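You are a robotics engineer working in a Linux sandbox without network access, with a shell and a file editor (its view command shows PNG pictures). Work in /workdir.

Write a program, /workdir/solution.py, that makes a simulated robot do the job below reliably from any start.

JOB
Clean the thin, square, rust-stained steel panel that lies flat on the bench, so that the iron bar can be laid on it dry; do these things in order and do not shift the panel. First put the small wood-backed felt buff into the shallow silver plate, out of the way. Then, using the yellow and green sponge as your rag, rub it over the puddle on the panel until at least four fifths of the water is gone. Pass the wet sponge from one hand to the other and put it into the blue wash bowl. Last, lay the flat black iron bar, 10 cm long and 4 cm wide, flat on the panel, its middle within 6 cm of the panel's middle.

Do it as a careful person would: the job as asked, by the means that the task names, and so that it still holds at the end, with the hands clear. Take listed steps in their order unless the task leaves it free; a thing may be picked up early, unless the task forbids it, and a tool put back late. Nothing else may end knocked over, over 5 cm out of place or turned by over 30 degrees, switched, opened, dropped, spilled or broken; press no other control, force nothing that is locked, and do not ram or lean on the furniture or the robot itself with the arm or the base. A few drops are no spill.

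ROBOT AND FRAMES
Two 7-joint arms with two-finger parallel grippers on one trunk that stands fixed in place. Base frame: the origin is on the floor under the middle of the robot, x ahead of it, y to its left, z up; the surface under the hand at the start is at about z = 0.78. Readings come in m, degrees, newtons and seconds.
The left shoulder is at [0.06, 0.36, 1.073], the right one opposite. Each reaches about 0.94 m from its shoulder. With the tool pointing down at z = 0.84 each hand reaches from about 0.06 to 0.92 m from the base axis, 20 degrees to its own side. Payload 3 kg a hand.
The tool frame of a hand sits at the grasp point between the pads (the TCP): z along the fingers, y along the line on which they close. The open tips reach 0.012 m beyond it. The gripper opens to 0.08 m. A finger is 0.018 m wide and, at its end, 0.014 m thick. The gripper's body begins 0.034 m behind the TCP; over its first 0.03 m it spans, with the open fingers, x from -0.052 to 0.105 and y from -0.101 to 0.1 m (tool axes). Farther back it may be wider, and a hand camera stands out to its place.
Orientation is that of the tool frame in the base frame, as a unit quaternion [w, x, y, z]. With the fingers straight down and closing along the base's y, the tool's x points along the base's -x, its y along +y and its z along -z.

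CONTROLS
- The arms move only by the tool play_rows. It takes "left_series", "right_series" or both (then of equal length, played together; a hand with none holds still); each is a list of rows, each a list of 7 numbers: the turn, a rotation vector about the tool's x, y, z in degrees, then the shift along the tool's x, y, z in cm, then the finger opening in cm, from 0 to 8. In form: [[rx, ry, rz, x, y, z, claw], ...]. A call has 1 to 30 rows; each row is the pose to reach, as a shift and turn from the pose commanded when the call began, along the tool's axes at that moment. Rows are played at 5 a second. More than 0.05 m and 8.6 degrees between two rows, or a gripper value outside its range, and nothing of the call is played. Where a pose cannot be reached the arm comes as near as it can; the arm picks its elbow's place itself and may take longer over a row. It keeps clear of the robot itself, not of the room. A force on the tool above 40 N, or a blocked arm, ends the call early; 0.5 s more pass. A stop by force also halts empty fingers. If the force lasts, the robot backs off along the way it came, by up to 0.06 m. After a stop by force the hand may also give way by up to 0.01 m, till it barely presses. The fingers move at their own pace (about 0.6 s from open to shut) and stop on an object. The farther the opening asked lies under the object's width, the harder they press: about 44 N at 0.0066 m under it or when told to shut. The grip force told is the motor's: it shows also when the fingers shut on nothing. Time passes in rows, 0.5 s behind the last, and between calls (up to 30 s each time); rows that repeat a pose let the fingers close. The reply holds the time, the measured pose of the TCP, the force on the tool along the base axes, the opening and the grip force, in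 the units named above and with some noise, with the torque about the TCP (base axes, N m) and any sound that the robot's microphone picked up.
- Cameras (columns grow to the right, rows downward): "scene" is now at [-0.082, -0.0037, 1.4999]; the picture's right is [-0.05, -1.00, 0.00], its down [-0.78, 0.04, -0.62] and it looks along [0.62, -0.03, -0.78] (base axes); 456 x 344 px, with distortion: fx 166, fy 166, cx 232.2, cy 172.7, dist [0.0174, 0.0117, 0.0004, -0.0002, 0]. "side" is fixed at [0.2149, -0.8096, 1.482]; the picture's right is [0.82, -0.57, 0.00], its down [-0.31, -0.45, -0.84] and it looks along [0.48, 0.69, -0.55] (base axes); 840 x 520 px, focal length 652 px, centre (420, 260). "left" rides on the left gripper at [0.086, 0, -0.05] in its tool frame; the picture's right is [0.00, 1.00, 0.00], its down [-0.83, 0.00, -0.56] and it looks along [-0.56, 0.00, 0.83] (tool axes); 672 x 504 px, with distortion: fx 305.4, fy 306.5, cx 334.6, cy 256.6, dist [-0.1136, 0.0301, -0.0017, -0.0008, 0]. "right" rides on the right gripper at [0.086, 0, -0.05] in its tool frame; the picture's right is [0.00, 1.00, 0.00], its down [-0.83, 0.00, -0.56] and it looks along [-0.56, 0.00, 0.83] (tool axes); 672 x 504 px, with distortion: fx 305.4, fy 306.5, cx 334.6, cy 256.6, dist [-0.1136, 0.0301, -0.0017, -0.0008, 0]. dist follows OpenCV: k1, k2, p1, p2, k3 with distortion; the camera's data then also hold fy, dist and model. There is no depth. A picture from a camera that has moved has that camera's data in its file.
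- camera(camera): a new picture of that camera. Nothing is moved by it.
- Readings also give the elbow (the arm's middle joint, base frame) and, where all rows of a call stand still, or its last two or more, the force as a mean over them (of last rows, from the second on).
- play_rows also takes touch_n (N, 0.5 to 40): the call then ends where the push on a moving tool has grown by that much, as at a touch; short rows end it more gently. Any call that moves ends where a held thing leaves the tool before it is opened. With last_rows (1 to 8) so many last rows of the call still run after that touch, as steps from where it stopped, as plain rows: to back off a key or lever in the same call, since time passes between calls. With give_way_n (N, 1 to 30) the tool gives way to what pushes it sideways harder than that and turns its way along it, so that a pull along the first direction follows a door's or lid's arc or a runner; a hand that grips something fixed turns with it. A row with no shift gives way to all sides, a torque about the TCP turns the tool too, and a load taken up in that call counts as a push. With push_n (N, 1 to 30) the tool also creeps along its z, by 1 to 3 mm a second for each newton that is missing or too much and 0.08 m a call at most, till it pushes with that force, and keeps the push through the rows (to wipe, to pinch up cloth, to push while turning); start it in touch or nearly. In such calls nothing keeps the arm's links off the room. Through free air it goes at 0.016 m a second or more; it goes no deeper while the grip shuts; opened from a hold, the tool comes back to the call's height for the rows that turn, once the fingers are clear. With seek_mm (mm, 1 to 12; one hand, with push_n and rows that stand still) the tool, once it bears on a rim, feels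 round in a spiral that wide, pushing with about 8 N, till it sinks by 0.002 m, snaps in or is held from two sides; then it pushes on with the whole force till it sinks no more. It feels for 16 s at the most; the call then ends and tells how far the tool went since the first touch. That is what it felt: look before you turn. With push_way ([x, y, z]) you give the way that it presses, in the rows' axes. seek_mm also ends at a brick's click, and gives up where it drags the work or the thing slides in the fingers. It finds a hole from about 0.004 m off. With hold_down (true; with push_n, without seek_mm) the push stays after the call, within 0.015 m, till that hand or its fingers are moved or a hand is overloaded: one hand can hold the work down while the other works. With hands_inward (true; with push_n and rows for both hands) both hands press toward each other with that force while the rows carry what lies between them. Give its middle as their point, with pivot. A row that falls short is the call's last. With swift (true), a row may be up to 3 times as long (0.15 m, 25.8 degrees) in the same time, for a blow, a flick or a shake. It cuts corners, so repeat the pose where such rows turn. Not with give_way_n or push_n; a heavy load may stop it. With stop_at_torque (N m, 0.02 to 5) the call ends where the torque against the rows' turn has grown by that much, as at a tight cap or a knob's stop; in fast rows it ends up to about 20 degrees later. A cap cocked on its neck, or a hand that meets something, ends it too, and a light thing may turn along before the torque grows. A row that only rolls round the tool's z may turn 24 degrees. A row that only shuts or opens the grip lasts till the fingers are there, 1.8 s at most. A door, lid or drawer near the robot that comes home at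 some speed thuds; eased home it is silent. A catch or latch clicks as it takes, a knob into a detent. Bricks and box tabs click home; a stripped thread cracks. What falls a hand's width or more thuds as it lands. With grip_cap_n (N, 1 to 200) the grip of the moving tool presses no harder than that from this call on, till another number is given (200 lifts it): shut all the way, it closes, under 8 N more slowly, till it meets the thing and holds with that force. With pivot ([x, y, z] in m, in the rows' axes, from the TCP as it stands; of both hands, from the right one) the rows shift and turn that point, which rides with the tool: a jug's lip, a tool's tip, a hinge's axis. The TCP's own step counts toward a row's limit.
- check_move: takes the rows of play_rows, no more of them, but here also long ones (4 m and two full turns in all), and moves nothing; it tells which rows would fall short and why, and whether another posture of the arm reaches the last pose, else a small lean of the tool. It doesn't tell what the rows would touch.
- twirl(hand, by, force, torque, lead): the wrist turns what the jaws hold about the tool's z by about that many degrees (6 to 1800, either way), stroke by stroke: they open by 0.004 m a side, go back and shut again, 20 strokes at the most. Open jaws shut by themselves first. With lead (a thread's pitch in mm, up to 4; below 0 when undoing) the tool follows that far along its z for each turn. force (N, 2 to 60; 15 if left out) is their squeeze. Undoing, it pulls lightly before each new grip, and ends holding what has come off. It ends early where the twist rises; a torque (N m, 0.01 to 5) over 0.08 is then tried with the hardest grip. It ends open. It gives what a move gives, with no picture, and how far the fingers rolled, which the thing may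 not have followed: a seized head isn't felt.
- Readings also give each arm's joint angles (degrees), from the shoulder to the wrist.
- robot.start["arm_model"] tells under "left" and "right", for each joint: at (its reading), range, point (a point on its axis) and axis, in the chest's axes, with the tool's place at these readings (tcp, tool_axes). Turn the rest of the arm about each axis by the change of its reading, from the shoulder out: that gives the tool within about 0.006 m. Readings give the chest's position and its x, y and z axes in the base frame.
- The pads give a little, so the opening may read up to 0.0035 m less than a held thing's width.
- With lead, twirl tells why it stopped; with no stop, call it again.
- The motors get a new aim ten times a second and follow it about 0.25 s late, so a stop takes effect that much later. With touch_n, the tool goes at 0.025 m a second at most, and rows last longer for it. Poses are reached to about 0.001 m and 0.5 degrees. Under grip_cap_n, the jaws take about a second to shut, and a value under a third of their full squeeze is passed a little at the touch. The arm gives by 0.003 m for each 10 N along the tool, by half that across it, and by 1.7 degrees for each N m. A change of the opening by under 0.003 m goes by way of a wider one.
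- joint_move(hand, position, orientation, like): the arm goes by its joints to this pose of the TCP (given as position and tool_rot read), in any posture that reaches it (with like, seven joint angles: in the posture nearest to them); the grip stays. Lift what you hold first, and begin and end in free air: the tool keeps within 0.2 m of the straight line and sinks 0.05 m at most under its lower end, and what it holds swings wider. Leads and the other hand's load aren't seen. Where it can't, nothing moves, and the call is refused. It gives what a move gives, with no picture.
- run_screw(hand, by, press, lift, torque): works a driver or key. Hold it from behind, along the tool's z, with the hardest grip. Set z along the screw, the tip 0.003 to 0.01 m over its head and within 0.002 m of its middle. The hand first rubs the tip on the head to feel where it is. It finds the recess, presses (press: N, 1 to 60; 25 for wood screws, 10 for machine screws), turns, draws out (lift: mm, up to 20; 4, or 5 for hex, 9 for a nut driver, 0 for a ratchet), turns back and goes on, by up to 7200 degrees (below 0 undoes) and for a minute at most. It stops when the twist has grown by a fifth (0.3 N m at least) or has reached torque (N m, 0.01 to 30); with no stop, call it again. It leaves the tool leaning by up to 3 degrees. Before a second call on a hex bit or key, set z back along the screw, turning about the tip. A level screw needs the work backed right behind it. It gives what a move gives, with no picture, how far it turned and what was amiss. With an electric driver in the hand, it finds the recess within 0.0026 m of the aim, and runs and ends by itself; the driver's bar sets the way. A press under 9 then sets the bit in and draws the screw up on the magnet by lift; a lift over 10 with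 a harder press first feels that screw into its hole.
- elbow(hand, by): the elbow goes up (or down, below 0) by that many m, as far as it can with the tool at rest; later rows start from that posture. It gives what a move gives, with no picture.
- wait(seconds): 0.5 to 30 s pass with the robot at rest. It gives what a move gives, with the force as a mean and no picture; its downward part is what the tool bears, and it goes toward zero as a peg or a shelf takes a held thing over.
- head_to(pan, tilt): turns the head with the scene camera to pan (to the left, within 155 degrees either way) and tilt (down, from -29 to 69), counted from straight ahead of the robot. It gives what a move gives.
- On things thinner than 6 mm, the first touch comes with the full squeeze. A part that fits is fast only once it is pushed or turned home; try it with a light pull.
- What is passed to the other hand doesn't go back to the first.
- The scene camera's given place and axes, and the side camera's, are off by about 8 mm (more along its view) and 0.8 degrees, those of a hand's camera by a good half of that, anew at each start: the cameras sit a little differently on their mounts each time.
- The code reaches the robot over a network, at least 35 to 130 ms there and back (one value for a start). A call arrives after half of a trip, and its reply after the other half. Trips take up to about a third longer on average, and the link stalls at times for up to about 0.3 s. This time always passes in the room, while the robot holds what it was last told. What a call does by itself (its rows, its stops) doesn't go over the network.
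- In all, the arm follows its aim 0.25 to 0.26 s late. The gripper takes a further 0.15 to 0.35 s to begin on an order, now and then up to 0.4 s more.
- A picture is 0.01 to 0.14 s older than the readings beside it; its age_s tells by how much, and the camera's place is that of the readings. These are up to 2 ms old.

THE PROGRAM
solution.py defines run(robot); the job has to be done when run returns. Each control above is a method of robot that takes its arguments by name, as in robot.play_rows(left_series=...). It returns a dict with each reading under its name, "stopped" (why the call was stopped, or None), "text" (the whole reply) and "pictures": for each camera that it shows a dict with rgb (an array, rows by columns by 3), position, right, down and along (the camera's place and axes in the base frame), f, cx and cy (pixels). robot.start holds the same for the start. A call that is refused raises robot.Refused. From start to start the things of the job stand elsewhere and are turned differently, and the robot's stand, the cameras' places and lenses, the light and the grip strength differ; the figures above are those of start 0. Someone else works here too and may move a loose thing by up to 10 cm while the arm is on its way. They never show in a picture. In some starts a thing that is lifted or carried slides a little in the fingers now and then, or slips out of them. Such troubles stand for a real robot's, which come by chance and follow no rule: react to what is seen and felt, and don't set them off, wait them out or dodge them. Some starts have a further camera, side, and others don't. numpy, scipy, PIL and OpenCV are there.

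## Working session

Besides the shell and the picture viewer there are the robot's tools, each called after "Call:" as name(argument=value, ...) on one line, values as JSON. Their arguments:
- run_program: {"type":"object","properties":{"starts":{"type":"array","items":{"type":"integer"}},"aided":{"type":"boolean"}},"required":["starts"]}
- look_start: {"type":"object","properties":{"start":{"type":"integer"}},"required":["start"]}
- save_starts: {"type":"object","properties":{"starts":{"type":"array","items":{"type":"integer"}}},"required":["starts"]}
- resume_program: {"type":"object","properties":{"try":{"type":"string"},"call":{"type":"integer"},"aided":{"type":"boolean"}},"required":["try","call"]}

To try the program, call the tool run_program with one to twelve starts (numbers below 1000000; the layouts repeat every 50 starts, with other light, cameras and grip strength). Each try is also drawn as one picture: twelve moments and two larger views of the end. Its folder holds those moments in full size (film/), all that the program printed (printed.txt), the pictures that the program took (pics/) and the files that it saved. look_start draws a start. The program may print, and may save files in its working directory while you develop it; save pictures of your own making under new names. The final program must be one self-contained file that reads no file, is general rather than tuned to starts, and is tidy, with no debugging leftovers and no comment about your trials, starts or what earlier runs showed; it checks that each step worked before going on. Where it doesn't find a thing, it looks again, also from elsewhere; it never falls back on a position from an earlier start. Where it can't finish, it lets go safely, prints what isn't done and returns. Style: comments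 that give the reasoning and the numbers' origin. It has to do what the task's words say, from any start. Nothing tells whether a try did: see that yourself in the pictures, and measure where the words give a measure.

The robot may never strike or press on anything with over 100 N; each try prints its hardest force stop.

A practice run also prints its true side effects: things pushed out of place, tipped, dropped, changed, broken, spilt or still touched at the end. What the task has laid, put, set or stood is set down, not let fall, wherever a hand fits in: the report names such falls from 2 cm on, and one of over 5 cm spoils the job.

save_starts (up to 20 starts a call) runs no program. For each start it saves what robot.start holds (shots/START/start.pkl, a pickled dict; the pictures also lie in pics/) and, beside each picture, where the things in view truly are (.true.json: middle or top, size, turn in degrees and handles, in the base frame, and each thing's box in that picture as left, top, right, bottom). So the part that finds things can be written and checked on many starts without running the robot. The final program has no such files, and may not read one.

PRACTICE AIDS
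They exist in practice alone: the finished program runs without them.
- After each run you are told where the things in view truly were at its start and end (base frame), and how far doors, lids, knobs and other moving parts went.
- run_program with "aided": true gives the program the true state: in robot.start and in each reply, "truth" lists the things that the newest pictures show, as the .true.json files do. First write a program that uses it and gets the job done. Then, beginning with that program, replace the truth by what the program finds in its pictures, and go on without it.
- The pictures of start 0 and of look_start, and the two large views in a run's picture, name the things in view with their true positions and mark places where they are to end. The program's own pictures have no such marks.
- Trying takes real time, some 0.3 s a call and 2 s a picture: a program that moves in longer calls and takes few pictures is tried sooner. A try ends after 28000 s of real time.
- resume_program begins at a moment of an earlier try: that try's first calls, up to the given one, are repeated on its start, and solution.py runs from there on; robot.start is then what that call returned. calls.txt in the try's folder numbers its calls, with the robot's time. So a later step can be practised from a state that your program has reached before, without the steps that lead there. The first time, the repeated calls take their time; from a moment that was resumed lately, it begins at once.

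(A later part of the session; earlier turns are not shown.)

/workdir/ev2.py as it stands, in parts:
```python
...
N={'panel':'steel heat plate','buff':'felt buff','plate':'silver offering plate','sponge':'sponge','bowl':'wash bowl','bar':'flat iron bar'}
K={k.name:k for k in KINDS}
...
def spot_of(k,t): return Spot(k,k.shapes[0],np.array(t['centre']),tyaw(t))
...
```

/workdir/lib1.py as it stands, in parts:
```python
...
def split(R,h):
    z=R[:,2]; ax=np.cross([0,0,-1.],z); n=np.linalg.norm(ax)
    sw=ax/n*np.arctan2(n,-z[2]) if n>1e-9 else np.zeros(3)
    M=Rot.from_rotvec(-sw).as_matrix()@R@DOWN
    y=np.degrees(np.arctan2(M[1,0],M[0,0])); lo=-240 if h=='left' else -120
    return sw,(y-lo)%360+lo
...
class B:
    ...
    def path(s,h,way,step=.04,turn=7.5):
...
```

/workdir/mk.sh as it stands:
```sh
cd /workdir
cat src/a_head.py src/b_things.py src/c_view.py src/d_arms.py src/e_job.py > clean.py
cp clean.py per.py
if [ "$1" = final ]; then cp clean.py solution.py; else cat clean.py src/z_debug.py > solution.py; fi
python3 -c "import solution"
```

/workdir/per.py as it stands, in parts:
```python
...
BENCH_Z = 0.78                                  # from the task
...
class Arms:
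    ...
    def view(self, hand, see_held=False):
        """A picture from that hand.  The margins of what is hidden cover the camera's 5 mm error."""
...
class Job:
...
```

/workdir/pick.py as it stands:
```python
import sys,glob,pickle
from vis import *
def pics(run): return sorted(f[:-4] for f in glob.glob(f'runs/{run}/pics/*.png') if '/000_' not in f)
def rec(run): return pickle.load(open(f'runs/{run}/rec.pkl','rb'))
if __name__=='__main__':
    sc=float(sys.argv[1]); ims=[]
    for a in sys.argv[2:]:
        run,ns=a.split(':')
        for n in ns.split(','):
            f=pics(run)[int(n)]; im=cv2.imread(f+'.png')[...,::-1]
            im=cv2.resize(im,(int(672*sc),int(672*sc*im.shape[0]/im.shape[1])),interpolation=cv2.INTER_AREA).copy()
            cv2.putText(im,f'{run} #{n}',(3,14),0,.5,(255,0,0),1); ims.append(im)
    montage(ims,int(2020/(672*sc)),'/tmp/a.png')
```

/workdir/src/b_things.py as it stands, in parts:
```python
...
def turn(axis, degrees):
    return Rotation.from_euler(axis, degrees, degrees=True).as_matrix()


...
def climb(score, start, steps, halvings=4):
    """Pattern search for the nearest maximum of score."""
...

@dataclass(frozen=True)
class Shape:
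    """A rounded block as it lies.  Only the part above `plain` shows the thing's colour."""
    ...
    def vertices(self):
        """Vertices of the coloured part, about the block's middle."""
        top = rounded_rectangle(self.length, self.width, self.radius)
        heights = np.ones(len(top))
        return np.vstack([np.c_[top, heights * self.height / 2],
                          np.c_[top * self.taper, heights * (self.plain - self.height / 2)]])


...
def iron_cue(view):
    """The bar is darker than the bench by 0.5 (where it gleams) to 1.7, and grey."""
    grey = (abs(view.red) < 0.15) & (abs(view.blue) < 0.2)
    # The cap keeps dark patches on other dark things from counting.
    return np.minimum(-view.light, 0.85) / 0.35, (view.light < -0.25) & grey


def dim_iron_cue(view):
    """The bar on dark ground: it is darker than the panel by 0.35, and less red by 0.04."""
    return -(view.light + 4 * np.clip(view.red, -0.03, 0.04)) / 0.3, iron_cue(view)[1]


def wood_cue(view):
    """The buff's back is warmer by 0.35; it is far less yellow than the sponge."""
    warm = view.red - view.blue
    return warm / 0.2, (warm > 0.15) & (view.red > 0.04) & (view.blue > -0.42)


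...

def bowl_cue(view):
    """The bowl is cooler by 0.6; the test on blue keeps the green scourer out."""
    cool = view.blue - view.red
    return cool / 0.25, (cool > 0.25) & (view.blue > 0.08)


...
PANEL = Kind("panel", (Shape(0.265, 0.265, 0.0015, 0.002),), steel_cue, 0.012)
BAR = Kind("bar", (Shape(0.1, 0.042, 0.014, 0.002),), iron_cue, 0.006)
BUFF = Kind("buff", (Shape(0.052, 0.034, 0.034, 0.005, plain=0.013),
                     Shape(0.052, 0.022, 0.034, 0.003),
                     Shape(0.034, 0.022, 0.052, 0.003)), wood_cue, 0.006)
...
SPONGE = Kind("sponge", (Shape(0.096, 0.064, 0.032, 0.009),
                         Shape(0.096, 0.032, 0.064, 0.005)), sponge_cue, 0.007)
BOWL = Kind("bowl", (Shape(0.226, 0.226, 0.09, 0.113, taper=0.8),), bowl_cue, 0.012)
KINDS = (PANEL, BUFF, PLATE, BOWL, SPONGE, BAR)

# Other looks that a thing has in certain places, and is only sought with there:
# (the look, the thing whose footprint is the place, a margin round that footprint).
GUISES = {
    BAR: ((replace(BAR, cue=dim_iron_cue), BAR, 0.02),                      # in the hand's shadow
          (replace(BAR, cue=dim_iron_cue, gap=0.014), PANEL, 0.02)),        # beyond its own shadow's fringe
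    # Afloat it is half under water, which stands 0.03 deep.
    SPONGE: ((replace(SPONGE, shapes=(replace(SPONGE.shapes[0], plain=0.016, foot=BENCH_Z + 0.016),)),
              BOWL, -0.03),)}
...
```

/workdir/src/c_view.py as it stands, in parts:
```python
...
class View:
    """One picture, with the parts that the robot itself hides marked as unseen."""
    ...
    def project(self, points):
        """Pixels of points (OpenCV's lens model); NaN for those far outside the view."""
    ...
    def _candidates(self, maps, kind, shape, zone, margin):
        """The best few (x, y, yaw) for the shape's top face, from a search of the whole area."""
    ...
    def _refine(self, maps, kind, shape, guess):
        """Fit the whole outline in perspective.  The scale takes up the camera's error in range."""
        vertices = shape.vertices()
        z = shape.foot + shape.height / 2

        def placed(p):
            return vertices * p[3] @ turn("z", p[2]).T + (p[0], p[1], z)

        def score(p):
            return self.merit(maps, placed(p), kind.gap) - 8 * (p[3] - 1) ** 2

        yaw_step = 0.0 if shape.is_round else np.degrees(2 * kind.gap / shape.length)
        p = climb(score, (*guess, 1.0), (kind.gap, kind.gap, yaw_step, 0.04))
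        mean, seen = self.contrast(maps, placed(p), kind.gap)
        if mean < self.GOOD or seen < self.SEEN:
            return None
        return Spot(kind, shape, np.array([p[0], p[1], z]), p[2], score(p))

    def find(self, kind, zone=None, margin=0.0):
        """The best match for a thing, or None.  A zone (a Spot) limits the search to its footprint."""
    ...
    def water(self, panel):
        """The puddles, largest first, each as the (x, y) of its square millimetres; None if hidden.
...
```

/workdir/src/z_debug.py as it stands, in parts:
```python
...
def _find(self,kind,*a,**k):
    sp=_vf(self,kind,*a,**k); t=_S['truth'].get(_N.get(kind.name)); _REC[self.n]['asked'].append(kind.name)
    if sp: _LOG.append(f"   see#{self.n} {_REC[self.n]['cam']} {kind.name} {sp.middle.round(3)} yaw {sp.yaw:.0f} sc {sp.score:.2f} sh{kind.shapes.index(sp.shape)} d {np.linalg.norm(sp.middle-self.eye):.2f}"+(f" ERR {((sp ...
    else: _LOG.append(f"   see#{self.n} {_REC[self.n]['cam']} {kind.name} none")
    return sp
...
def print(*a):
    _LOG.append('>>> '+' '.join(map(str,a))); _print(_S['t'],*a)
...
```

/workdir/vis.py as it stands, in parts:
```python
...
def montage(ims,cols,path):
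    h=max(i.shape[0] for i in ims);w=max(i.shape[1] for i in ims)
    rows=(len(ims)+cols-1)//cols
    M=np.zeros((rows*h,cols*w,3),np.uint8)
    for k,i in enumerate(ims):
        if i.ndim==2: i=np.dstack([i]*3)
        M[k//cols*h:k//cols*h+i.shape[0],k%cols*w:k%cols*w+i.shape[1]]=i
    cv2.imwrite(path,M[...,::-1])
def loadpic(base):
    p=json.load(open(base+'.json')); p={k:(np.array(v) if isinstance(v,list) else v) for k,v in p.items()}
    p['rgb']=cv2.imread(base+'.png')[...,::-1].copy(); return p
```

View /tmp/a.png

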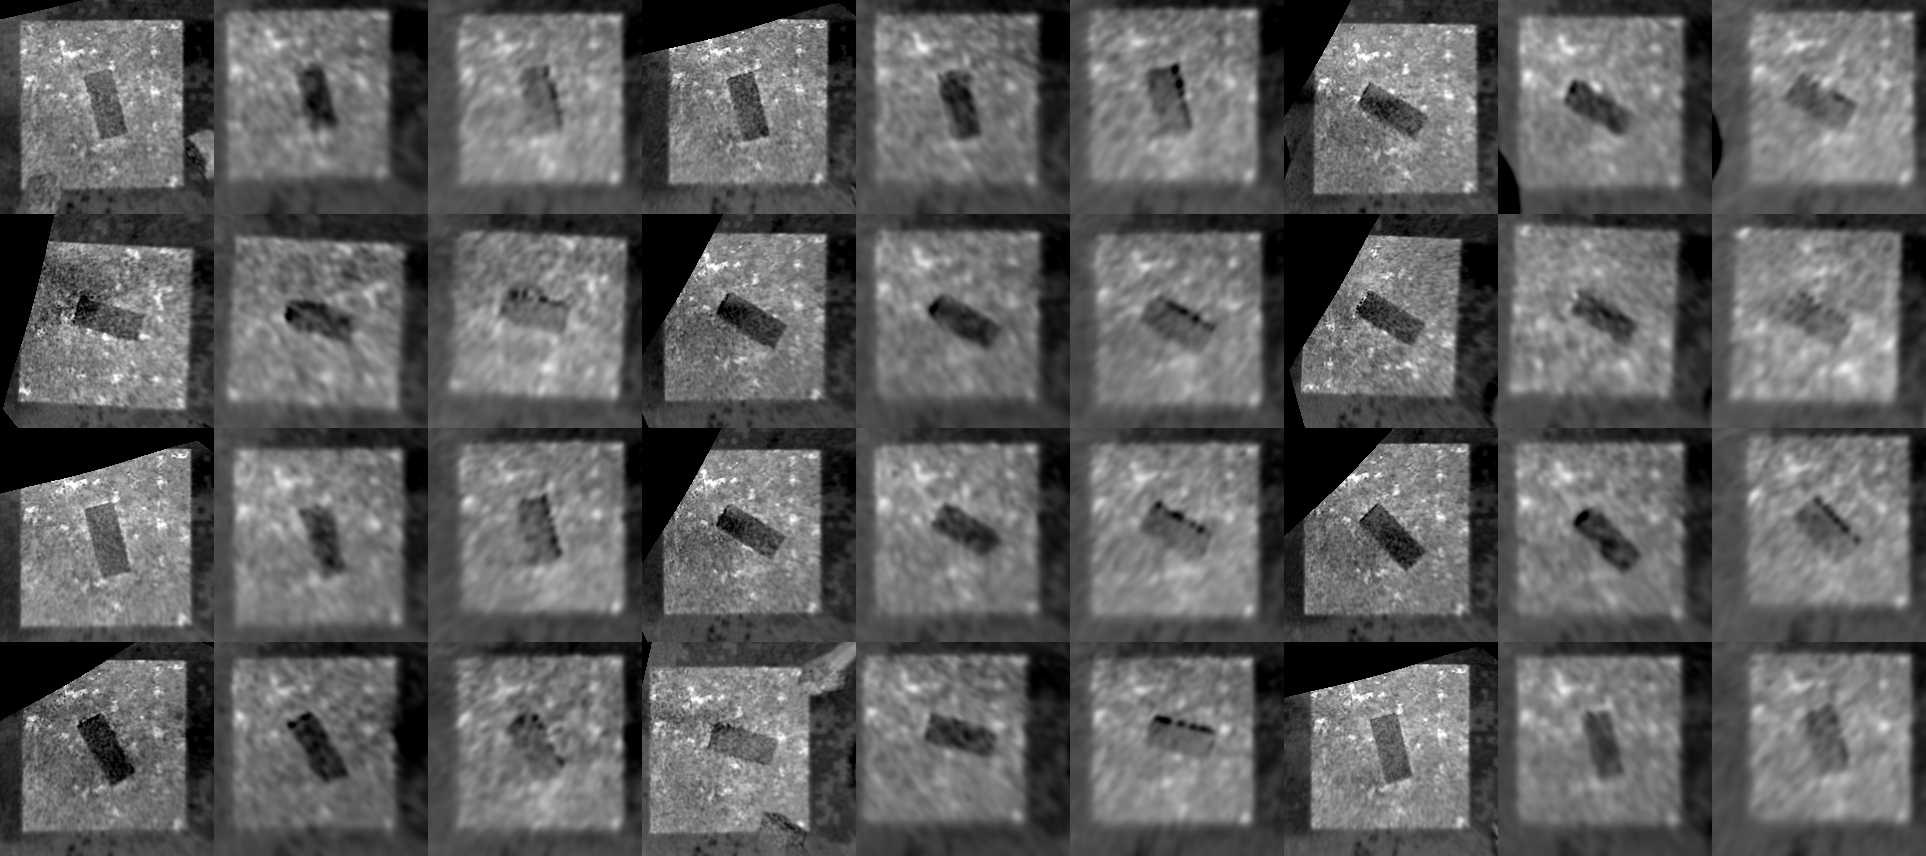

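```bash
cd /workdir && python3 - <<'EOF'
s=open('src/b_things.py').read()
old=s[s.index('def dim_iron_cue'):s.index('def wood_cue')]
new='''def shaded_iron_cue(view):
    """The same without the cap, for a bench that is itself in shadow."""
    return -view.light / 0.35, iron_cue(view)[1]


def iron_on_steel_cue(view):
    """The bar is greener than the panel by 0.05.  Rust and mottling trade red for blue and cancel."""
    green = -cv2.GaussianBlur(view.red + view.blue, (0, 0), 1.5)
    # The second term sets the bright bench level with the panel, for a bar across the panel's edge.
    return (green - 0.08 * np.clip(view.light + 0.8, 0, 0.7)) / 0.03, iron_cue(view)[1]


'''
s=s.replace(old,new)
s=s.replace('''    BAR: ((replace(BAR, cue=dim_iron_cue), BAR, 0.02),                      # in the hand's shadow
          (replace(BAR, cue=dim_iron_cue, gap=0.014), PANEL, 0.02)),        # beyond its own shadow's fringe
''','''    BAR: ((replace(BAR, cue=shaded_iron_cue), BAR, 0.0),
          (replace(BAR, cue=iron_on_steel_cue, gap=0.008), PANEL, 0.03)),
''')
open('src/b_things.py','w').write(s)
EOF
sh mk.sh && M=10 python3 ev2.py bar
cat > dbg.py <<'EOF'
import sys
from ev2 import *
ims=[]
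for a in sys.argv[2:]:
    run,n=a.split(':'); n=int(n); r=rec(run)[n]; p=loadpic(pics(run)[n]); v=View(p,r['hidden']); k=K[sys.argv[1]]
    t=r['truth'][N[k.name]]; ts=spot_of(k,t); uv=v.project(ts.middle).astype(int); h=int(0.09*305/np.linalg.norm(ts.middle-v.eye))
    def crop(im):
        im=cv2.copyMakeBorder(im,h,h,h,h,cv2.BORDER_CONSTANT); return cv2.resize(im[uv[1]:uv[1]+2*h,uv[0]:uv[0]+2*h],(330,330),interpolation=cv2.INTER_CUBIC)
    rise,fits=k.cue(v); im=p['rgb'].copy()
    for kk in [k]+[g[0] for g in GUISES.get(k,())]:
      maps=v.maps(kk.cue)
      for sh in kk.shapes:
        v.GOOD=0; sp=v._refine(maps,kk,sh,(ts.middle[0],ts.middle[1],ts.yaw)); c=[np.round(c,3).tolist() for c in v._candidates(maps,kk,sh,None,0)]
        print(a,sh.width,sh.height,sh.plain,sp and (round(sp.score,2),((sp.middle-ts.middle)*1000).round()),c[:1])
    hull=cv2.convexHull(v.project(ts.shape.vertices()@turn('z',ts.yaw).T+ts.middle).astype(np.int32)); cv2.polylines(im,[hull],True,(255,0,0),1)
    ims+=[crop(im),crop(np.clip(rise*60+100,0,255).astype(np.uint8)),crop(fits.astype(np.uint8)*255)]
montage(ims,6,'/tmp/a.png')
EOF
python3 dbg.py sponge 005_start1:19 005_start2:22 005_start15:19 005_start7:19 && cp /tmp/a.png /tmp/b.png; python3 dbg.py buff 005_start2:3 005_start16:5 005_start16:3 005_start16:0 005_start3:11 005_start13:12
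```

```text
== bar {'ok': 153, 'FALSE': 18, 'none': 158, 'miss': 6, 'bad': 4}
  d 0-0.16 n10 score min/5%/med 0.71 0.82 0.99 err rms 3.7 max 5 yaw 0.9
  d 0.16-0.3 n31 score min/5%/med 0.88 0.91 0.98 err rms 5.9 max 14 yaw 1.0
  d 0.3-0.7 n106 score min/5%/med 0.66 0.79 0.99 err rms 8.7 max 20 yaw 1.3
  d 0.7-2 n6 score min/5%/med 1.00 1.00 1.00 err rms 13.8 max 15 yaw 0.5
  FALSE 005_start7:6 sc 0.68 d 0.54 e 143 354 yaw -76 sh0 [0.69 0.22 0.79]
  FALSE 005_start11:2 sc 0.68 d 0.36 e 332 -79 yaw -71 sh0 [ 0.74 -0.07  0.79]
  FALSE 005_start7:5 sc 0.66 d 0.54 e 143 355 yaw -76 sh0 [0.69 0.22 0.79]
  FALSE 005_start13:9 sc 0.64 d 0.59 e 45 352 yaw 75 sh0 [0.53 0.06 0.79]
  FALSE 005_start13:0 sc 0.63 d 0.78 e 232 178 yaw -18 sh0 [ 0.72 -0.12  0.79]
  FALSE 005_start4:0 sc 0.63 d 0.73 e 98 147 yaw 42 sh0 [ 0.5  -0.11  0.79]
  FALSE 005_start4:20 sc 0.62 d 0.73 e 271 920 yaw -43 sh0 [0.67 0.66 0.79]
  FALSE 005_start4:9 sc 0.60 d 0.73 e 97 143 yaw 42 sh0 [ 0.5  -0.11  0.79]
  FALSE 005_start13:7 sc 0.60 d 0.78 e 17 170 yaw -18 sh0 [ 0.5  -0.12  0.79]
  FALSE 005_start17:3 sc 0.60 d 0.54 e 6 400 yaw 35 sh0 [0.45 0.   0.79]
  bad 005_start7:21 sc 0.93 d 0.14 e -6 -9 yaw -0 sh0 [ 0.54 -0.14  0.79]
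  bad 005_start16:8 sc 0.90 d 0.31 e -2 -22 yaw 0 sh0 [ 0.65 -0.27  0.79]
  bad 005_start17:21 sc 0.87 d 0.13 e -8 -7 yaw 0 sh0 [ 0.44 -0.4   0.79]
  bad 005_start2:24 sc 0.83 d 0.12 e 10 -5 yaw 1 sh0 [ 0.41 -0.29  0.79]
  miss 005_start7:13 sc 0.00 d 0.34 e 0 0 yaw 0 sh0 [ 0.55 -0.14  0.79]
  miss 005_start9:13 sc 0.00 d 0.42 e 0 0 yaw 0 sh0 [ 0.56 -0.24  0.79]
  miss 005_start4:15 sc 0.00 d 0.42 e 0 0 yaw 0 sh0 [ 0.4  -0.26  0.79]
  miss 005_start15:13 sc 0.00 d 0.44 e 0 0 yaw 0 sh0 [ 0.4  -0.28  0.79]
  miss 005_start2:16 sc 0.00 d 0.45 e 0 0 yaw 0 sh0 [ 0.4  -0.28  0.79]
  miss 005_start13:13 sc 0.00 d 0.45 e 0 0 yaw 0 sh0 [ 0.48 -0.29  0.79]
005_start1:19 0.064 0.032 0.0 (np.float64(0.36), array([  2.,  -5., -16.])) [[0.64, -0.416, 0.0]]
005_start1:19 0.032 0.064 0.0 (np.float64(0.18), array([-3., -2.,  0.])) [[0.98, 0.416, 45.956]]
005_start1:19 0.064 0.032 0.016 (np.float64(0.7), array([-4., -2.,  0.])) [[0.628, -0.412, 0.0]]
005_start2:22 0.064 0.032 0.0 (np.float64(0.24), array([ 21.,  -8., -15.])) [[0.648, -0.46, 0.0]]
005_start2:22 0.032 0.064 0.0 (np.float64(0.22), array([11., -7.,  1.])) [[0.624, -0.456, 0.0]]
005_start2:22 0.064 0.032 0.016 (np.float64(0.25), array([ 7., -2.,  1.])) [[0.636, -0.456, 0.0]]
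005_start15:19 0.064 0.032 0.0 (np.float64(0.02), array([ 10.,   9., -15.])) [[0.712, -0.272, 9.191]]
005_start15:19 0.032 0.064 0.0 (np.float64(0.08), array([14.,  7.,  1.])) [[0.68, -0.264, 9.191]]
005_start15:19 0.064 0.032 0.016 (np.float64(0.09), array([-4., -5.,  1.])) [[0.696, -0.276, 18.382]]
005_start7:19 0.064 0.032 0.0 (np.float64(0.53), array([  6.,   5., -15.])) [[0.596, -0.32, 18.382]]
005_start7:19 0.032 0.064 0.0 (np.float64(0.19), array([-10.,   6.,   1.])) [[0.98, 0.472, 45.956]]
005_start7:19 0.064 0.032 0.016 (np.float64(0.69), array([-11.,   6.,   1.])) [[0.584, -0.32, 18.382]]
005_start2:3 0.034 0.034 0.013 (np.float64(1.0), array([ 3., -2., -1.])) [[0.696, -0.112, 174.532]]
005_start2:3 0.022 0.034 0.0 (np.float64(0.83), array([11., -3., -1.])) [[0.676, -0.124, 101.81]]
005_start2:3 0.022 0.052 0.0 (np.float64(0.19), array([12., 12.,  8.])) [[0.652, -0.12, 90.0]]
005_start16:5 0.034 0.034 0.013 (np.float64(0.98), array([ 8.,  2., -1.])) [[0.716, -0.064, 174.532]]
005_start16:5 0.022 0.034 0.0 (np.float64(0.85), array([12.,  2., -1.])) [[0.72, -0.072, 0.0]]
005_start16:5 0.022 0.052 0.0 (np.float64(0.21), array([12., 15.,  8.])) [[0.696, -0.068, 165.0]]
005_start16:3 0.034 0.034 0.013 (np.float64(0.84), array([ 9.,  8., -1.])) [[0.708, -0.064, 101.81]]
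005_start16:3 0.022 0.034 0.0 (np.float64(0.31), array([ 4.,  9., -1.])) [[0.7, -0.064, 101.81]]
005_start16:3 0.022 0.052 0.0 None [[0.676, -0.08, 90.0]]
005_start16:0 0.034 0.034 0.013 (np.float64(0.98), array([14., -8., -1.])) [[0.704, -0.128, 174.532]]
005_start16:0 0.022 0.034 0.0 (np.float64(0.6), array([21., -8., -1.])) [[0.32, 0.376, 87.266]]
005_start16:0 0.022 0.052 0.0 (np.float64(0.26), array([1., 5., 8.])) [[0.32, 0.008, 105.0]]
005_start3:11 0.034 0.034 0.013 (np.float64(0.95), array([ 2., 11., -5.])) [[0.72, 0.24, 87.266]]
005_start3:11 0.022 0.034 0.0 (np.float64(0.45), array([ 1., 12., -5.])) [[0.72, 0.228, 0.0]]
005_start3:11 0.022 0.052 0.0 None [[0.704, 0.204, 0.0]]
005_start13:12 0.034 0.034 0.013 (np.float64(0.91), array([ 9., -1., -5.])) [[0.656, 0.196, 58.177]]
005_start13:12 0.022 0.034 0.0 (np.float64(0.69), array([12.,  6., -5.])) [[0.672, 0.204, 130.899]]
005_start13:12 0.022 0.052 0.0 None [[0.644, 0.156, 150.0]]
```

View /tmp/b.png

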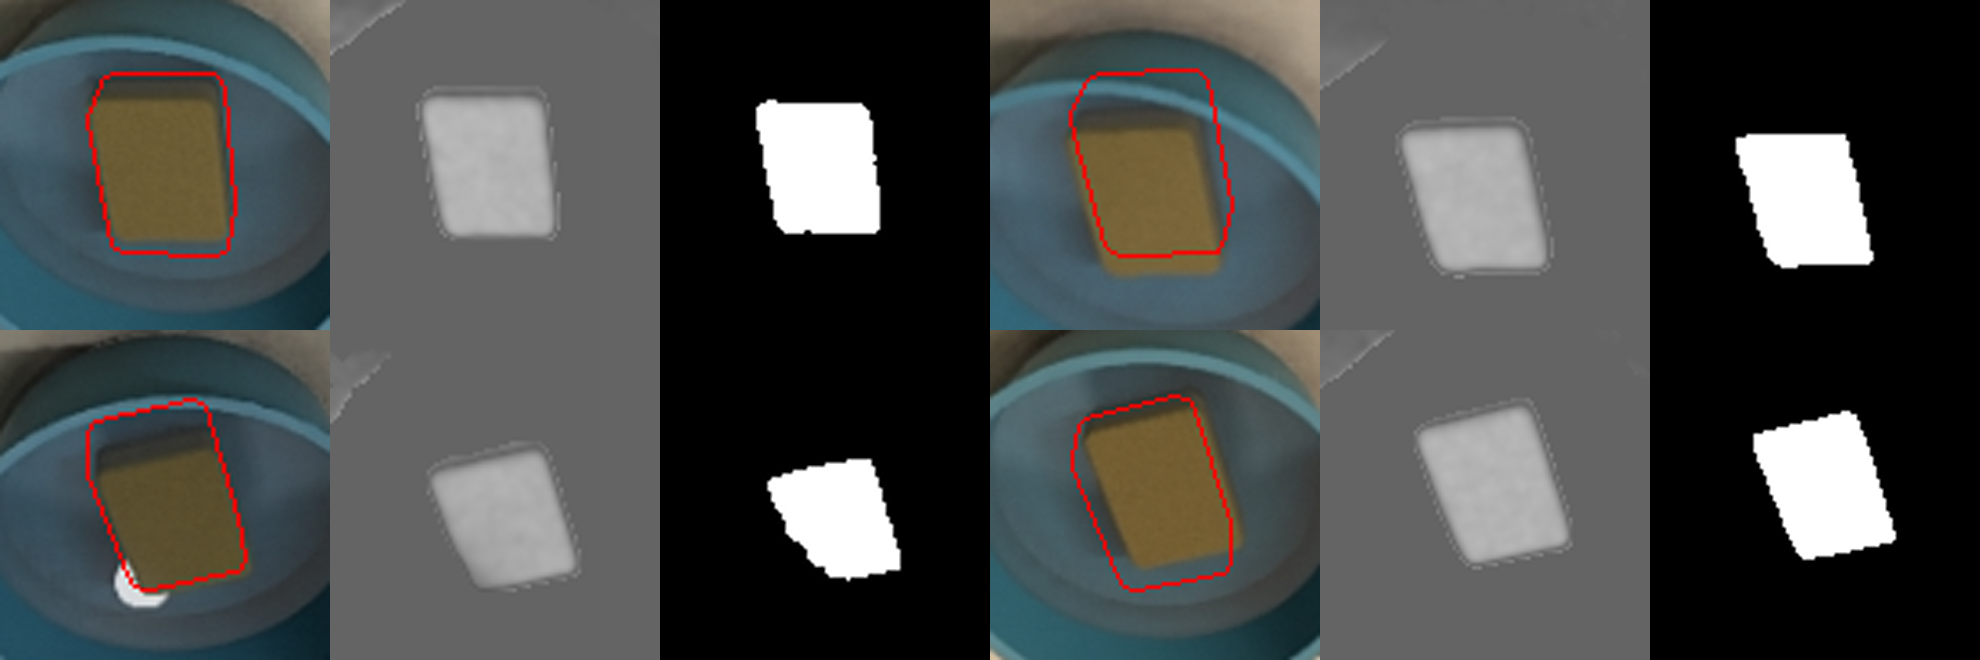

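View /tmp/a.png

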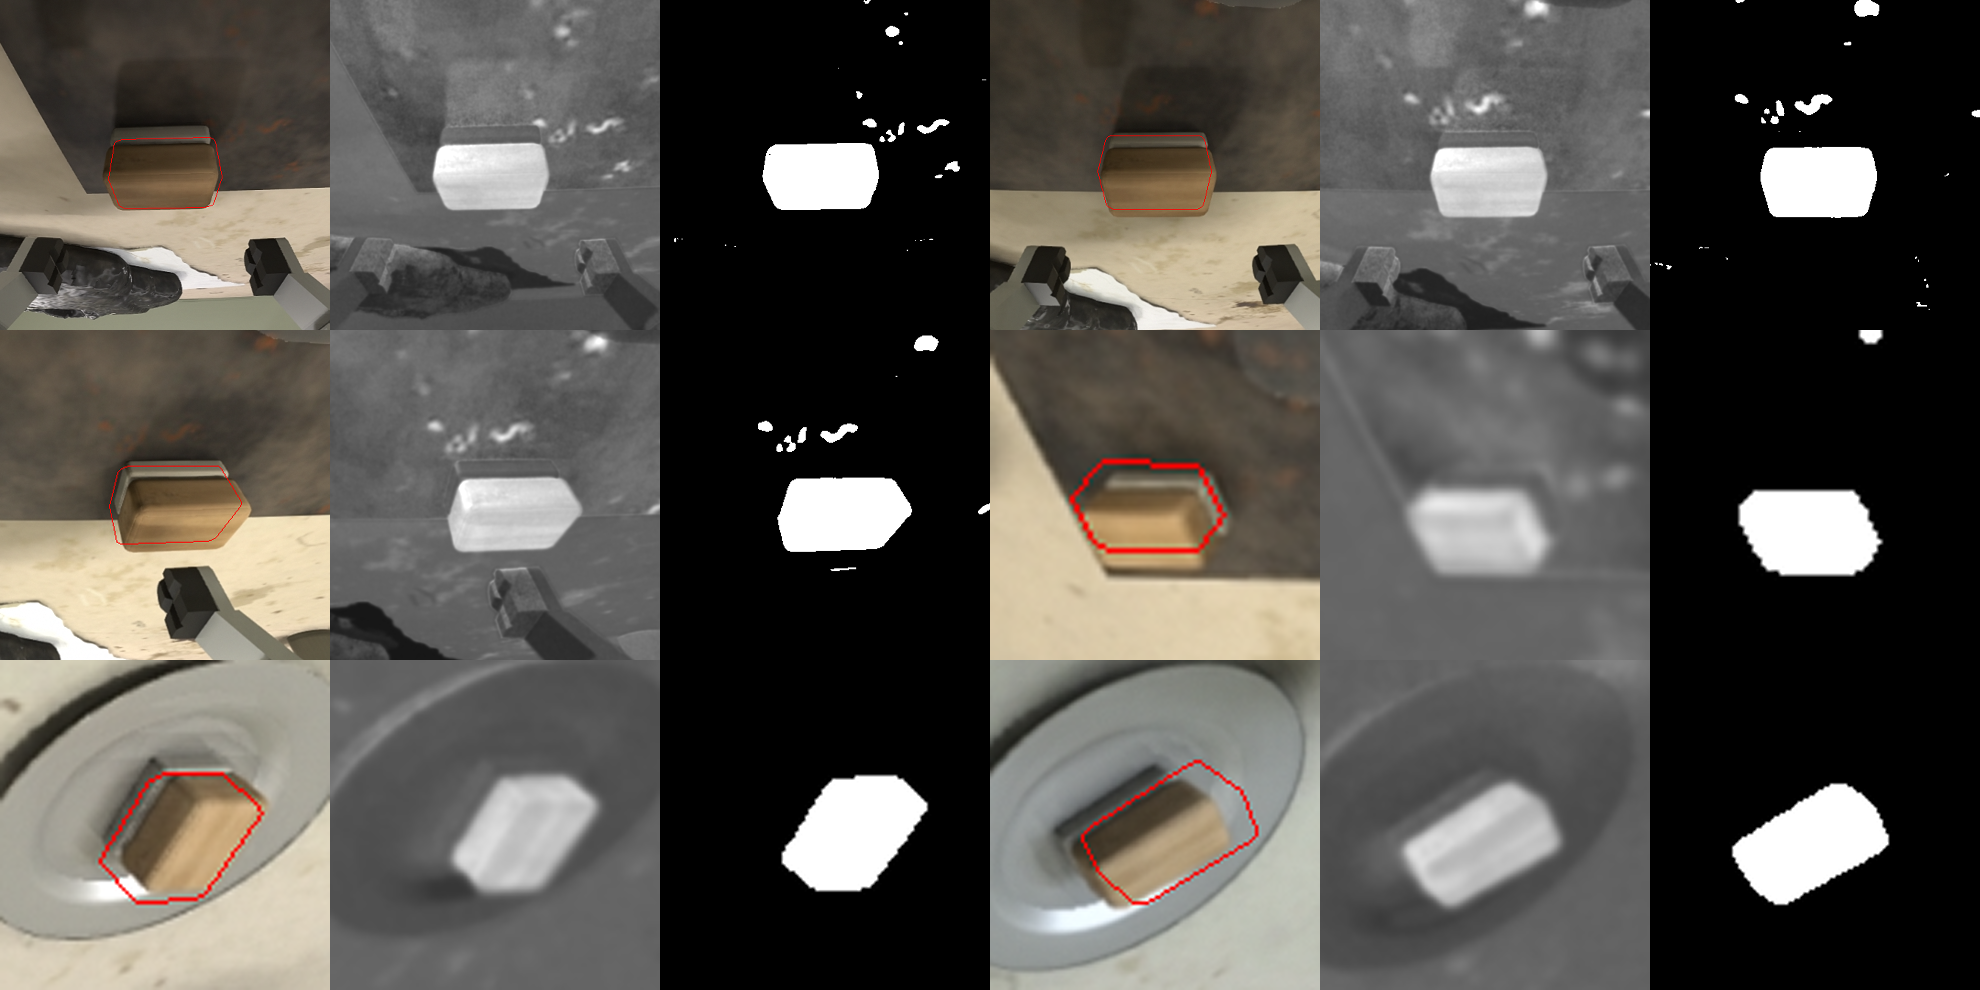

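```bash
cd /workdir && python3 - <<'EOF'
s=open('src/b_things.py').read()
s=s.replace('''def bowl_cue(view):''','''def soaked_sponge_cue(view):
    """Soaked, its colours are dull, but it still has 0.4 or more less blue than the bowl's water."""
    return -view.blue / 0.2, view.blue < 0.0


def bowl_cue(view):''')
old=s[s.index("    # Afloat it is half"):s.index("@dataclass(frozen=True)\nclass Spot")]
s=s.replace(old,'''    SPONGE: ((replace(SPONGE, shapes=(AFLOAT,), cue=soaked_sponge_cue), BOWL, -0.03),)}


''')
s=s.replace('''# Other looks that''','''# In the bowl the sponge floats 16 mm above the bench, with only its top out of the water.
AFLOAT = replace(SPONGE.shapes[0], plain=0.028, foot=BENCH_Z + 0.016)

# Other looks that''')
open('src/b_things.py','w').write(s)

s=open('src/c_view.py').read()
s=s.replace('''        yaw_step = 0.0 if shape.is_round else np.degrees(2 * kind.gap / shape.length)
        p = climb(score, (*guess, 1.0), (kind.gap, kind.gap, yaw_step, 0.04))
''','''        # Seen aslant, a side adds to the top face: the guess is then too near and its yaw unsure.
        x, y, yaw = guess
        away = np.subtract((x, y), self.eye[:2]) / (self.eye[2] - z) * (shape.height - shape.plain) / 2
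        starts = [np.array([x + share * away[0], y + share * away[1], yaw + more, 1.0])
                  for share in (0, 0.5, 1, 2) for more in range(0, 1 if shape.is_round else 180, 15)]
        yaw_step = 0.0 if shape.is_round else np.degrees(2 * kind.gap / shape.length)
        p = climb(score, max(starts, key=score), (kind.gap, kind.gap, yaw_step, 0.04))
''')
open('src/c_view.py','w').write(s)
EOF
sh mk.sh && time M=8 python3 ev2.py buff,sponge
```

```text
== buff {'ok': 170, 'none': 122, 'FALSE': 27, 'miss': 12, 'bad': 8}
  d 0-0.16 n16 score min/5%/med 0.93 0.96 1.00 err rms 4.6 max 8 yaw 1.1
  d 0.16-0.3 n45 score min/5%/med 0.96 0.97 1.00 err rms 3.4 max 5 yaw 1.3
  d 0.3-0.7 n84 score min/5%/med 0.76 0.85 0.94 err rms 9.1 max 20 yaw 1.9
  d 0.7-2 n25 score min/5%/med 0.83 0.89 0.95 err rms 14.5 max 32 yaw 2.2
  FALSE 005_start4:24 sc 0.95 d 0.77 e 39 43 yaw 3 sh0 [0.86 0.27 0.8 ]
  FALSE 005_start2:17 sc 0.81 d 0.58 e 36 362 yaw 30 sh2 [0.72 0.71 0.81]
  FALSE 005_start16:18 sc 0.80 d 0.38 e 279 -1131 yaw -42 sh2 [ 0.99 -0.89  0.81]
  FALSE 004_start0:21 sc 0.79 d 0.66 e -418 -353 yaw 86 sh0 [0.32 0.05 0.8 ]
  FALSE 005_start5:14 sc 0.79 d 0.61 e 178 355 yaw 30 sh2 [0.71 0.78 0.81]
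  FALSE 005_start11:14 sc 0.79 d 0.61 e 204 343 yaw 27 sh2 [0.74 0.78 0.81]
  FALSE 005_start1:14 sc 0.78 d 0.50 e 130 557 yaw 9 sh2 [0.74 0.84 0.81]
  FALSE 005_start17:9 sc 0.72 d 0.36 e -18 505 yaw 43 sh0 [0.74 0.71 0.8 ]
  bad 005_start4:13 sc 0.99 d 0.58 e 22 19 yaw -1 sh0 [0.85 0.25 0.8 ]
  bad 005_start4:14 sc 0.99 d 0.58 e 22 20 yaw -1 sh0 [0.85 0.25 0.8 ]
  bad 005_start4:25 sc 0.98 d 0.45 e 23 28 yaw -0 sh0 [0.85 0.26 0.8 ]
  bad 005_start4:21 sc 0.96 d 0.87 e 25 23 yaw 2 sh0 [0.85 0.25 0.8 ]
  bad 005_start4:10 sc 0.96 d 0.87 e 26 22 yaw 2 sh0 [0.85 0.25 0.8 ]
  bad 005_start15:22 sc 0.95 d 0.56 e 4 27 yaw 3 sh0 [0.75 0.5  0.8 ]
  bad 005_start16:3 sc 0.85 d 0.15 e 9 8 yaw 1 sh0 [ 0.73 -0.05  0.8 ]
  bad 005_start16:25 sc 0.62 d 0.60 e 4 23 yaw 61 sh0 [0.72 0.27 0.8 ]
  miss 005_start1:12 sc 0.00 d 0.49 e 0 0 yaw 0 sh0 [0.62 0.28 0.8 ]
  miss 005_start13:11 sc 0.00 d 0.49 e 0 0 yaw 0 sh0 [0.66 0.2  0.8 ]
  miss 005_start3:11 sc 0.00 d 0.54 e 0 0 yaw 0 sh0 [0.74 0.25 0.8 ]
  miss 005_start3:12 sc 0.00 d 0.55 e 0 0 yaw 0 sh0 [0.74 0.25 0.8 ]
  miss 005_start7:14 sc 0.00 d 0.55 e 0 0 yaw 0 sh0 [0.65 0.32 0.8 ]
  miss 005_start15:24 sc 0.00 d 0.66 e 0 0 yaw 0 sh0 [0.75 0.47 0.8 ]
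  miss 005_start17:21 sc 0.00 d 0.80 e 0 0 yaw 0 sh0 [0.76 0.21 0.8 ]
  miss 005_start1:8 sc 0.00 d 0.80 e 0 0 yaw 0 sh0 [0.62 0.28 0.8 ]
== sponge {'ok': 120, 'none': 198, 'FALSE': 16, 'bad': 3, 'miss': 2}
  d 0-0.16 n13 score min/5%/med 0.90 0.95 1.00 err rms 4.1 max 7 yaw 0.8
  d 0.16-0.3 n40 score min/5%/med 0.75 0.90 1.00 err rms 5.2 max 13 yaw 0.8
  d 0.3-0.7 n54 score min/5%/med 0.85 0.96 1.00 err rms 7.7 max 18 yaw 1.1
  d 0.7-2 n13 score min/5%/med 0.73 0.86 0.97 err rms 9.1 max 18 yaw 3.2
  FALSE 005_start4:16 sc 0.65 d 0.20 e -0 103 yaw -2 sh0 [0.46 0.14 0.8 ]
  FALSE 005_start13:14 sc 0.64 d 0.20 e -5 99 yaw 0 sh0 [0.46 0.14 0.8 ]
  FALSE 005_start15:14 sc 0.64 d 0.20 e 7 103 yaw 3 sh0 [0.47 0.14 0.8 ]
  FALSE 005_start5:14 sc 0.64 d 0.20 e -3 100 yaw 0 sh0 [0.46 0.14 0.8 ]
  FALSE 005_start16:19 sc 0.63 d 0.20 e 6 105 yaw -3 sh0 [0.47 0.14 0.8 ]
  FALSE 005_start2:17 sc 0.62 d 0.20 e -1 88 yaw 1 sh0 [0.46 0.13 0.8 ]
  FALSE 004_start0:14 sc 0.61 d 0.20 e 3 112 yaw -3 sh0 [0.46 0.15 0.8 ]
  FALSE 005_start11:14 sc 0.61 d 0.20 e -0 118 yaw -4 sh0 [0.46 0.16 0.8 ]
  bad 005_start7:18 sc 0.73 d 0.83 e -12 6 yaw 10 sh9 [ 0.59 -0.32  0.81]
  bad 005_start13:8 sc 0.59 d 0.70 e -0 -23 yaw 0 sh1 [0.43 0.2  0.81]
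  bad 005_start13:1 sc 0.59 d 0.70 e 1 -22 yaw 2 sh1 [0.44 0.2  0.81]
  miss 005_start9:20 sc 0.00 d 0.39 e 0 0 yaw 0 sh0 [ 0.7  -0.46  0.81]
  miss 005_start2:23 sc 0.00 d 0.40 e 0 0 yaw 0 sh0 [ 0.62 -0.45  0.81]
real	3m15.276s
user	6m16.605s
sys	0m4.779s
```

```bash
cd /workdir && cat > show.py <<'EOF'
import sys
from ev2 import *
ims=[]
for a in sys.argv[1:]:
    kn,run,n=a.split(':'); n=int(n); r=rec(run)[n]; p=loadpic(pics(run)[n]); v=View(p,r['hidden']); k=K[kn]
    j=Job.__new__(Job); j.known={k:spot_of(k,r['truth'][N[k.name]]) for k in KINDS if N[k.name] in r['truth']}
    sp=j.find(v,k); im=p['rgb'].copy(); im[np.isnan(v.unseen)]//=2
    if sp:
        hull=cv2.convexHull(v.project(sp.shape.vertices()@turn('z',sp.yaw).T+sp.middle).astype(np.int32)); cv2.polylines(im,[hull],True,(255,0,0),2)
    cv2.putText(im,a+(f' {sp.score:.2f}' if sp else ' none'),(3,18),0,.7,(255,0,0),2); ims.append(cv2.resize(im,None,fx=.75,fy=.75,interpolation=cv2.INTER_AREA))
montage(ims,4,'/tmp/a.png')
EOF
python3 show.py buff:005_start2:17 buff:005_start16:18 buff:004_start0:21 buff:005_start17:9 buff:005_start1:8 buff:005_start15:24 sponge:005_start13:1 panel:005_start17:21
python3 - <<'EOF'
import sys; sys.path.insert(0,'/workdir')
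from ev2 import *
for run,n in(('005_start3',11),('005_start1',8),('005_start15',24)):
    r=rec(run)[n]; v=View(loadpic(pics(run)[n]),r['hidden']); k=BUFF; maps=v.maps(k.cue); v.GOOD=-1
    ts=spot_of(k,r['truth']['felt buff']); print(ts.middle,ts.yaw, v._refine(maps,k,k.shapes[0],(*ts.middle[:2],ts.yaw)))
    for g in v._candidates(maps,k,k.shapes[0],None,0):
        sp=v._refine(maps,k,k.shapes[0],g); print('  ',np.round(g,3),sp and (sp.middle.round(3),sp.yaw,sp.score))
EOF
```

```text
[0.736 0.247 0.802] 0.0 Spot(kind=Kind(name='buff', shapes=(Shape(length=0.052, width=0.034, height=0.034, radius=0.005, plain=0.013, taper=1.0, foot=0.78), Shape(length=0.052, width=0.022, height=0.034, radius=0.003, plain=0.0, taper=1.0, foot=0.78), Shape(length=0.034, width=0.022, height=0.052, radius=0.003, plain=0.0, taper=1.0, foot=0.78)), cue=<function wood_cue at 0x7f0d17cece00>, gap=0.006), shape=Shape(length=0.052, width=0.034, height=0.034, radius=0.005, plain=0.013, taper=1.0, foot=0.78), middle=array([0.7315, 0.2485, 0.797 ]), yaw=np.float64(96.61105148227873), score=np.float64(0.40110725765228267))
   [ 0.72   0.24  87.266] (array([0.742, 0.268, 0.797]), np.float64(97.3075909543702), np.float64(0.37866755843162536))
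   [ 0.744  0.248 87.266] (array([0.738, 0.259, 0.797]), np.float64(130.4879825306367), np.float64(0.5005715568542479))
   [ 5.4000e-01 -8.0000e-02  1.0181e+02] (array([ 0.544, -0.063,  0.797]), np.float64(101.81019282709246), np.float64(-0.03587856435477735))
[0.615 0.278 0.802] -44.0 Spot(kind=Kind(name='buff', shapes=(Shape(length=0.052, width=0.034, height=0.034, radius=0.005, plain=0.013, taper=1.0, foot=0.78), Shape(length=0.052, width=0.022, height=0.034, radius=0.003, plain=0.0, taper=1.0, foot=0.78), Shape(length=0.034, width=0.022, height=0.052, radius=0.003, plain=0.0, taper=1.0, foot=0.78)), cue=<function wood_cue at 0x7f0d17cece00>, gap=0.006), shape=Shape(length=0.052, width=0.034, height=0.034, radius=0.005, plain=0.013, taper=1.0, foot=0.78), middle=array([0.609, 0.284, 0.797]), yaw=np.float64(32.77789703544254), score=np.float64(0.3979572193145752))
   [ 0.596  0.256 43.633] (array([0.598, 0.264, 0.797]), np.float64(37.0218883007609), np.float64(0.3937154953956604))
   [ 3.0400e-01 -8.0000e-02  8.7266e+01] (array([ 0.303, -0.08 ,  0.797]), np.float64(90.57140530721861), np.float64(0.1801554518461227))
   [ 0.308 -0.68  87.266] (array([ 0.302, -0.69 ,  0.797]), np.float64(102.26587956607925), np.float64(-0.0008910662371665297))
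[0.749 0.471 0.802] -180.0 Spot(kind=Kind(name='buff', shapes=(Shape(length=0.052, width=0.034, height=0.034, radius=0.005, plain=0.013, taper=1.0, foot=0.78), Shape(length=0.052, width=0.022, height=0.034, radius=0.003, plain=0.0, taper=1.0, foot=0.78), Shape(length=0.034, width=0.022, height=0.052, radius=0.003, plain=0.0, taper=1.0, foot=0.78)), cue=<function wood_cue at 0x7f0d17cece00>, gap=0.006), shape=Shape(length=0.052, width=0.034, height=0.034, radius=0.005, plain=0.013, taper=1.0, foot=0.78), middle=array([0.7385, 0.465 , 0.797 ]), yaw=np.float64(-184.83315444683618), score=np.float64(0.8718759147644041))
   [0.728 0.46  0.   ] (array([0.745, 0.466, 0.797]), np.float64(5.083422776581907), np.float64(0.5435567605018615))
   [ 0.304  0.228 87.266] (array([0.304, 0.23 , 0.797]), np.float64(88.91864243664894), np.float64(0.14831710462570188))
   [ 0.304  0.2   87.266] (array([0.304, 0.195, 0.797]), np.float64(90.57140530721861), np.float64(0.15125169651508324))
```

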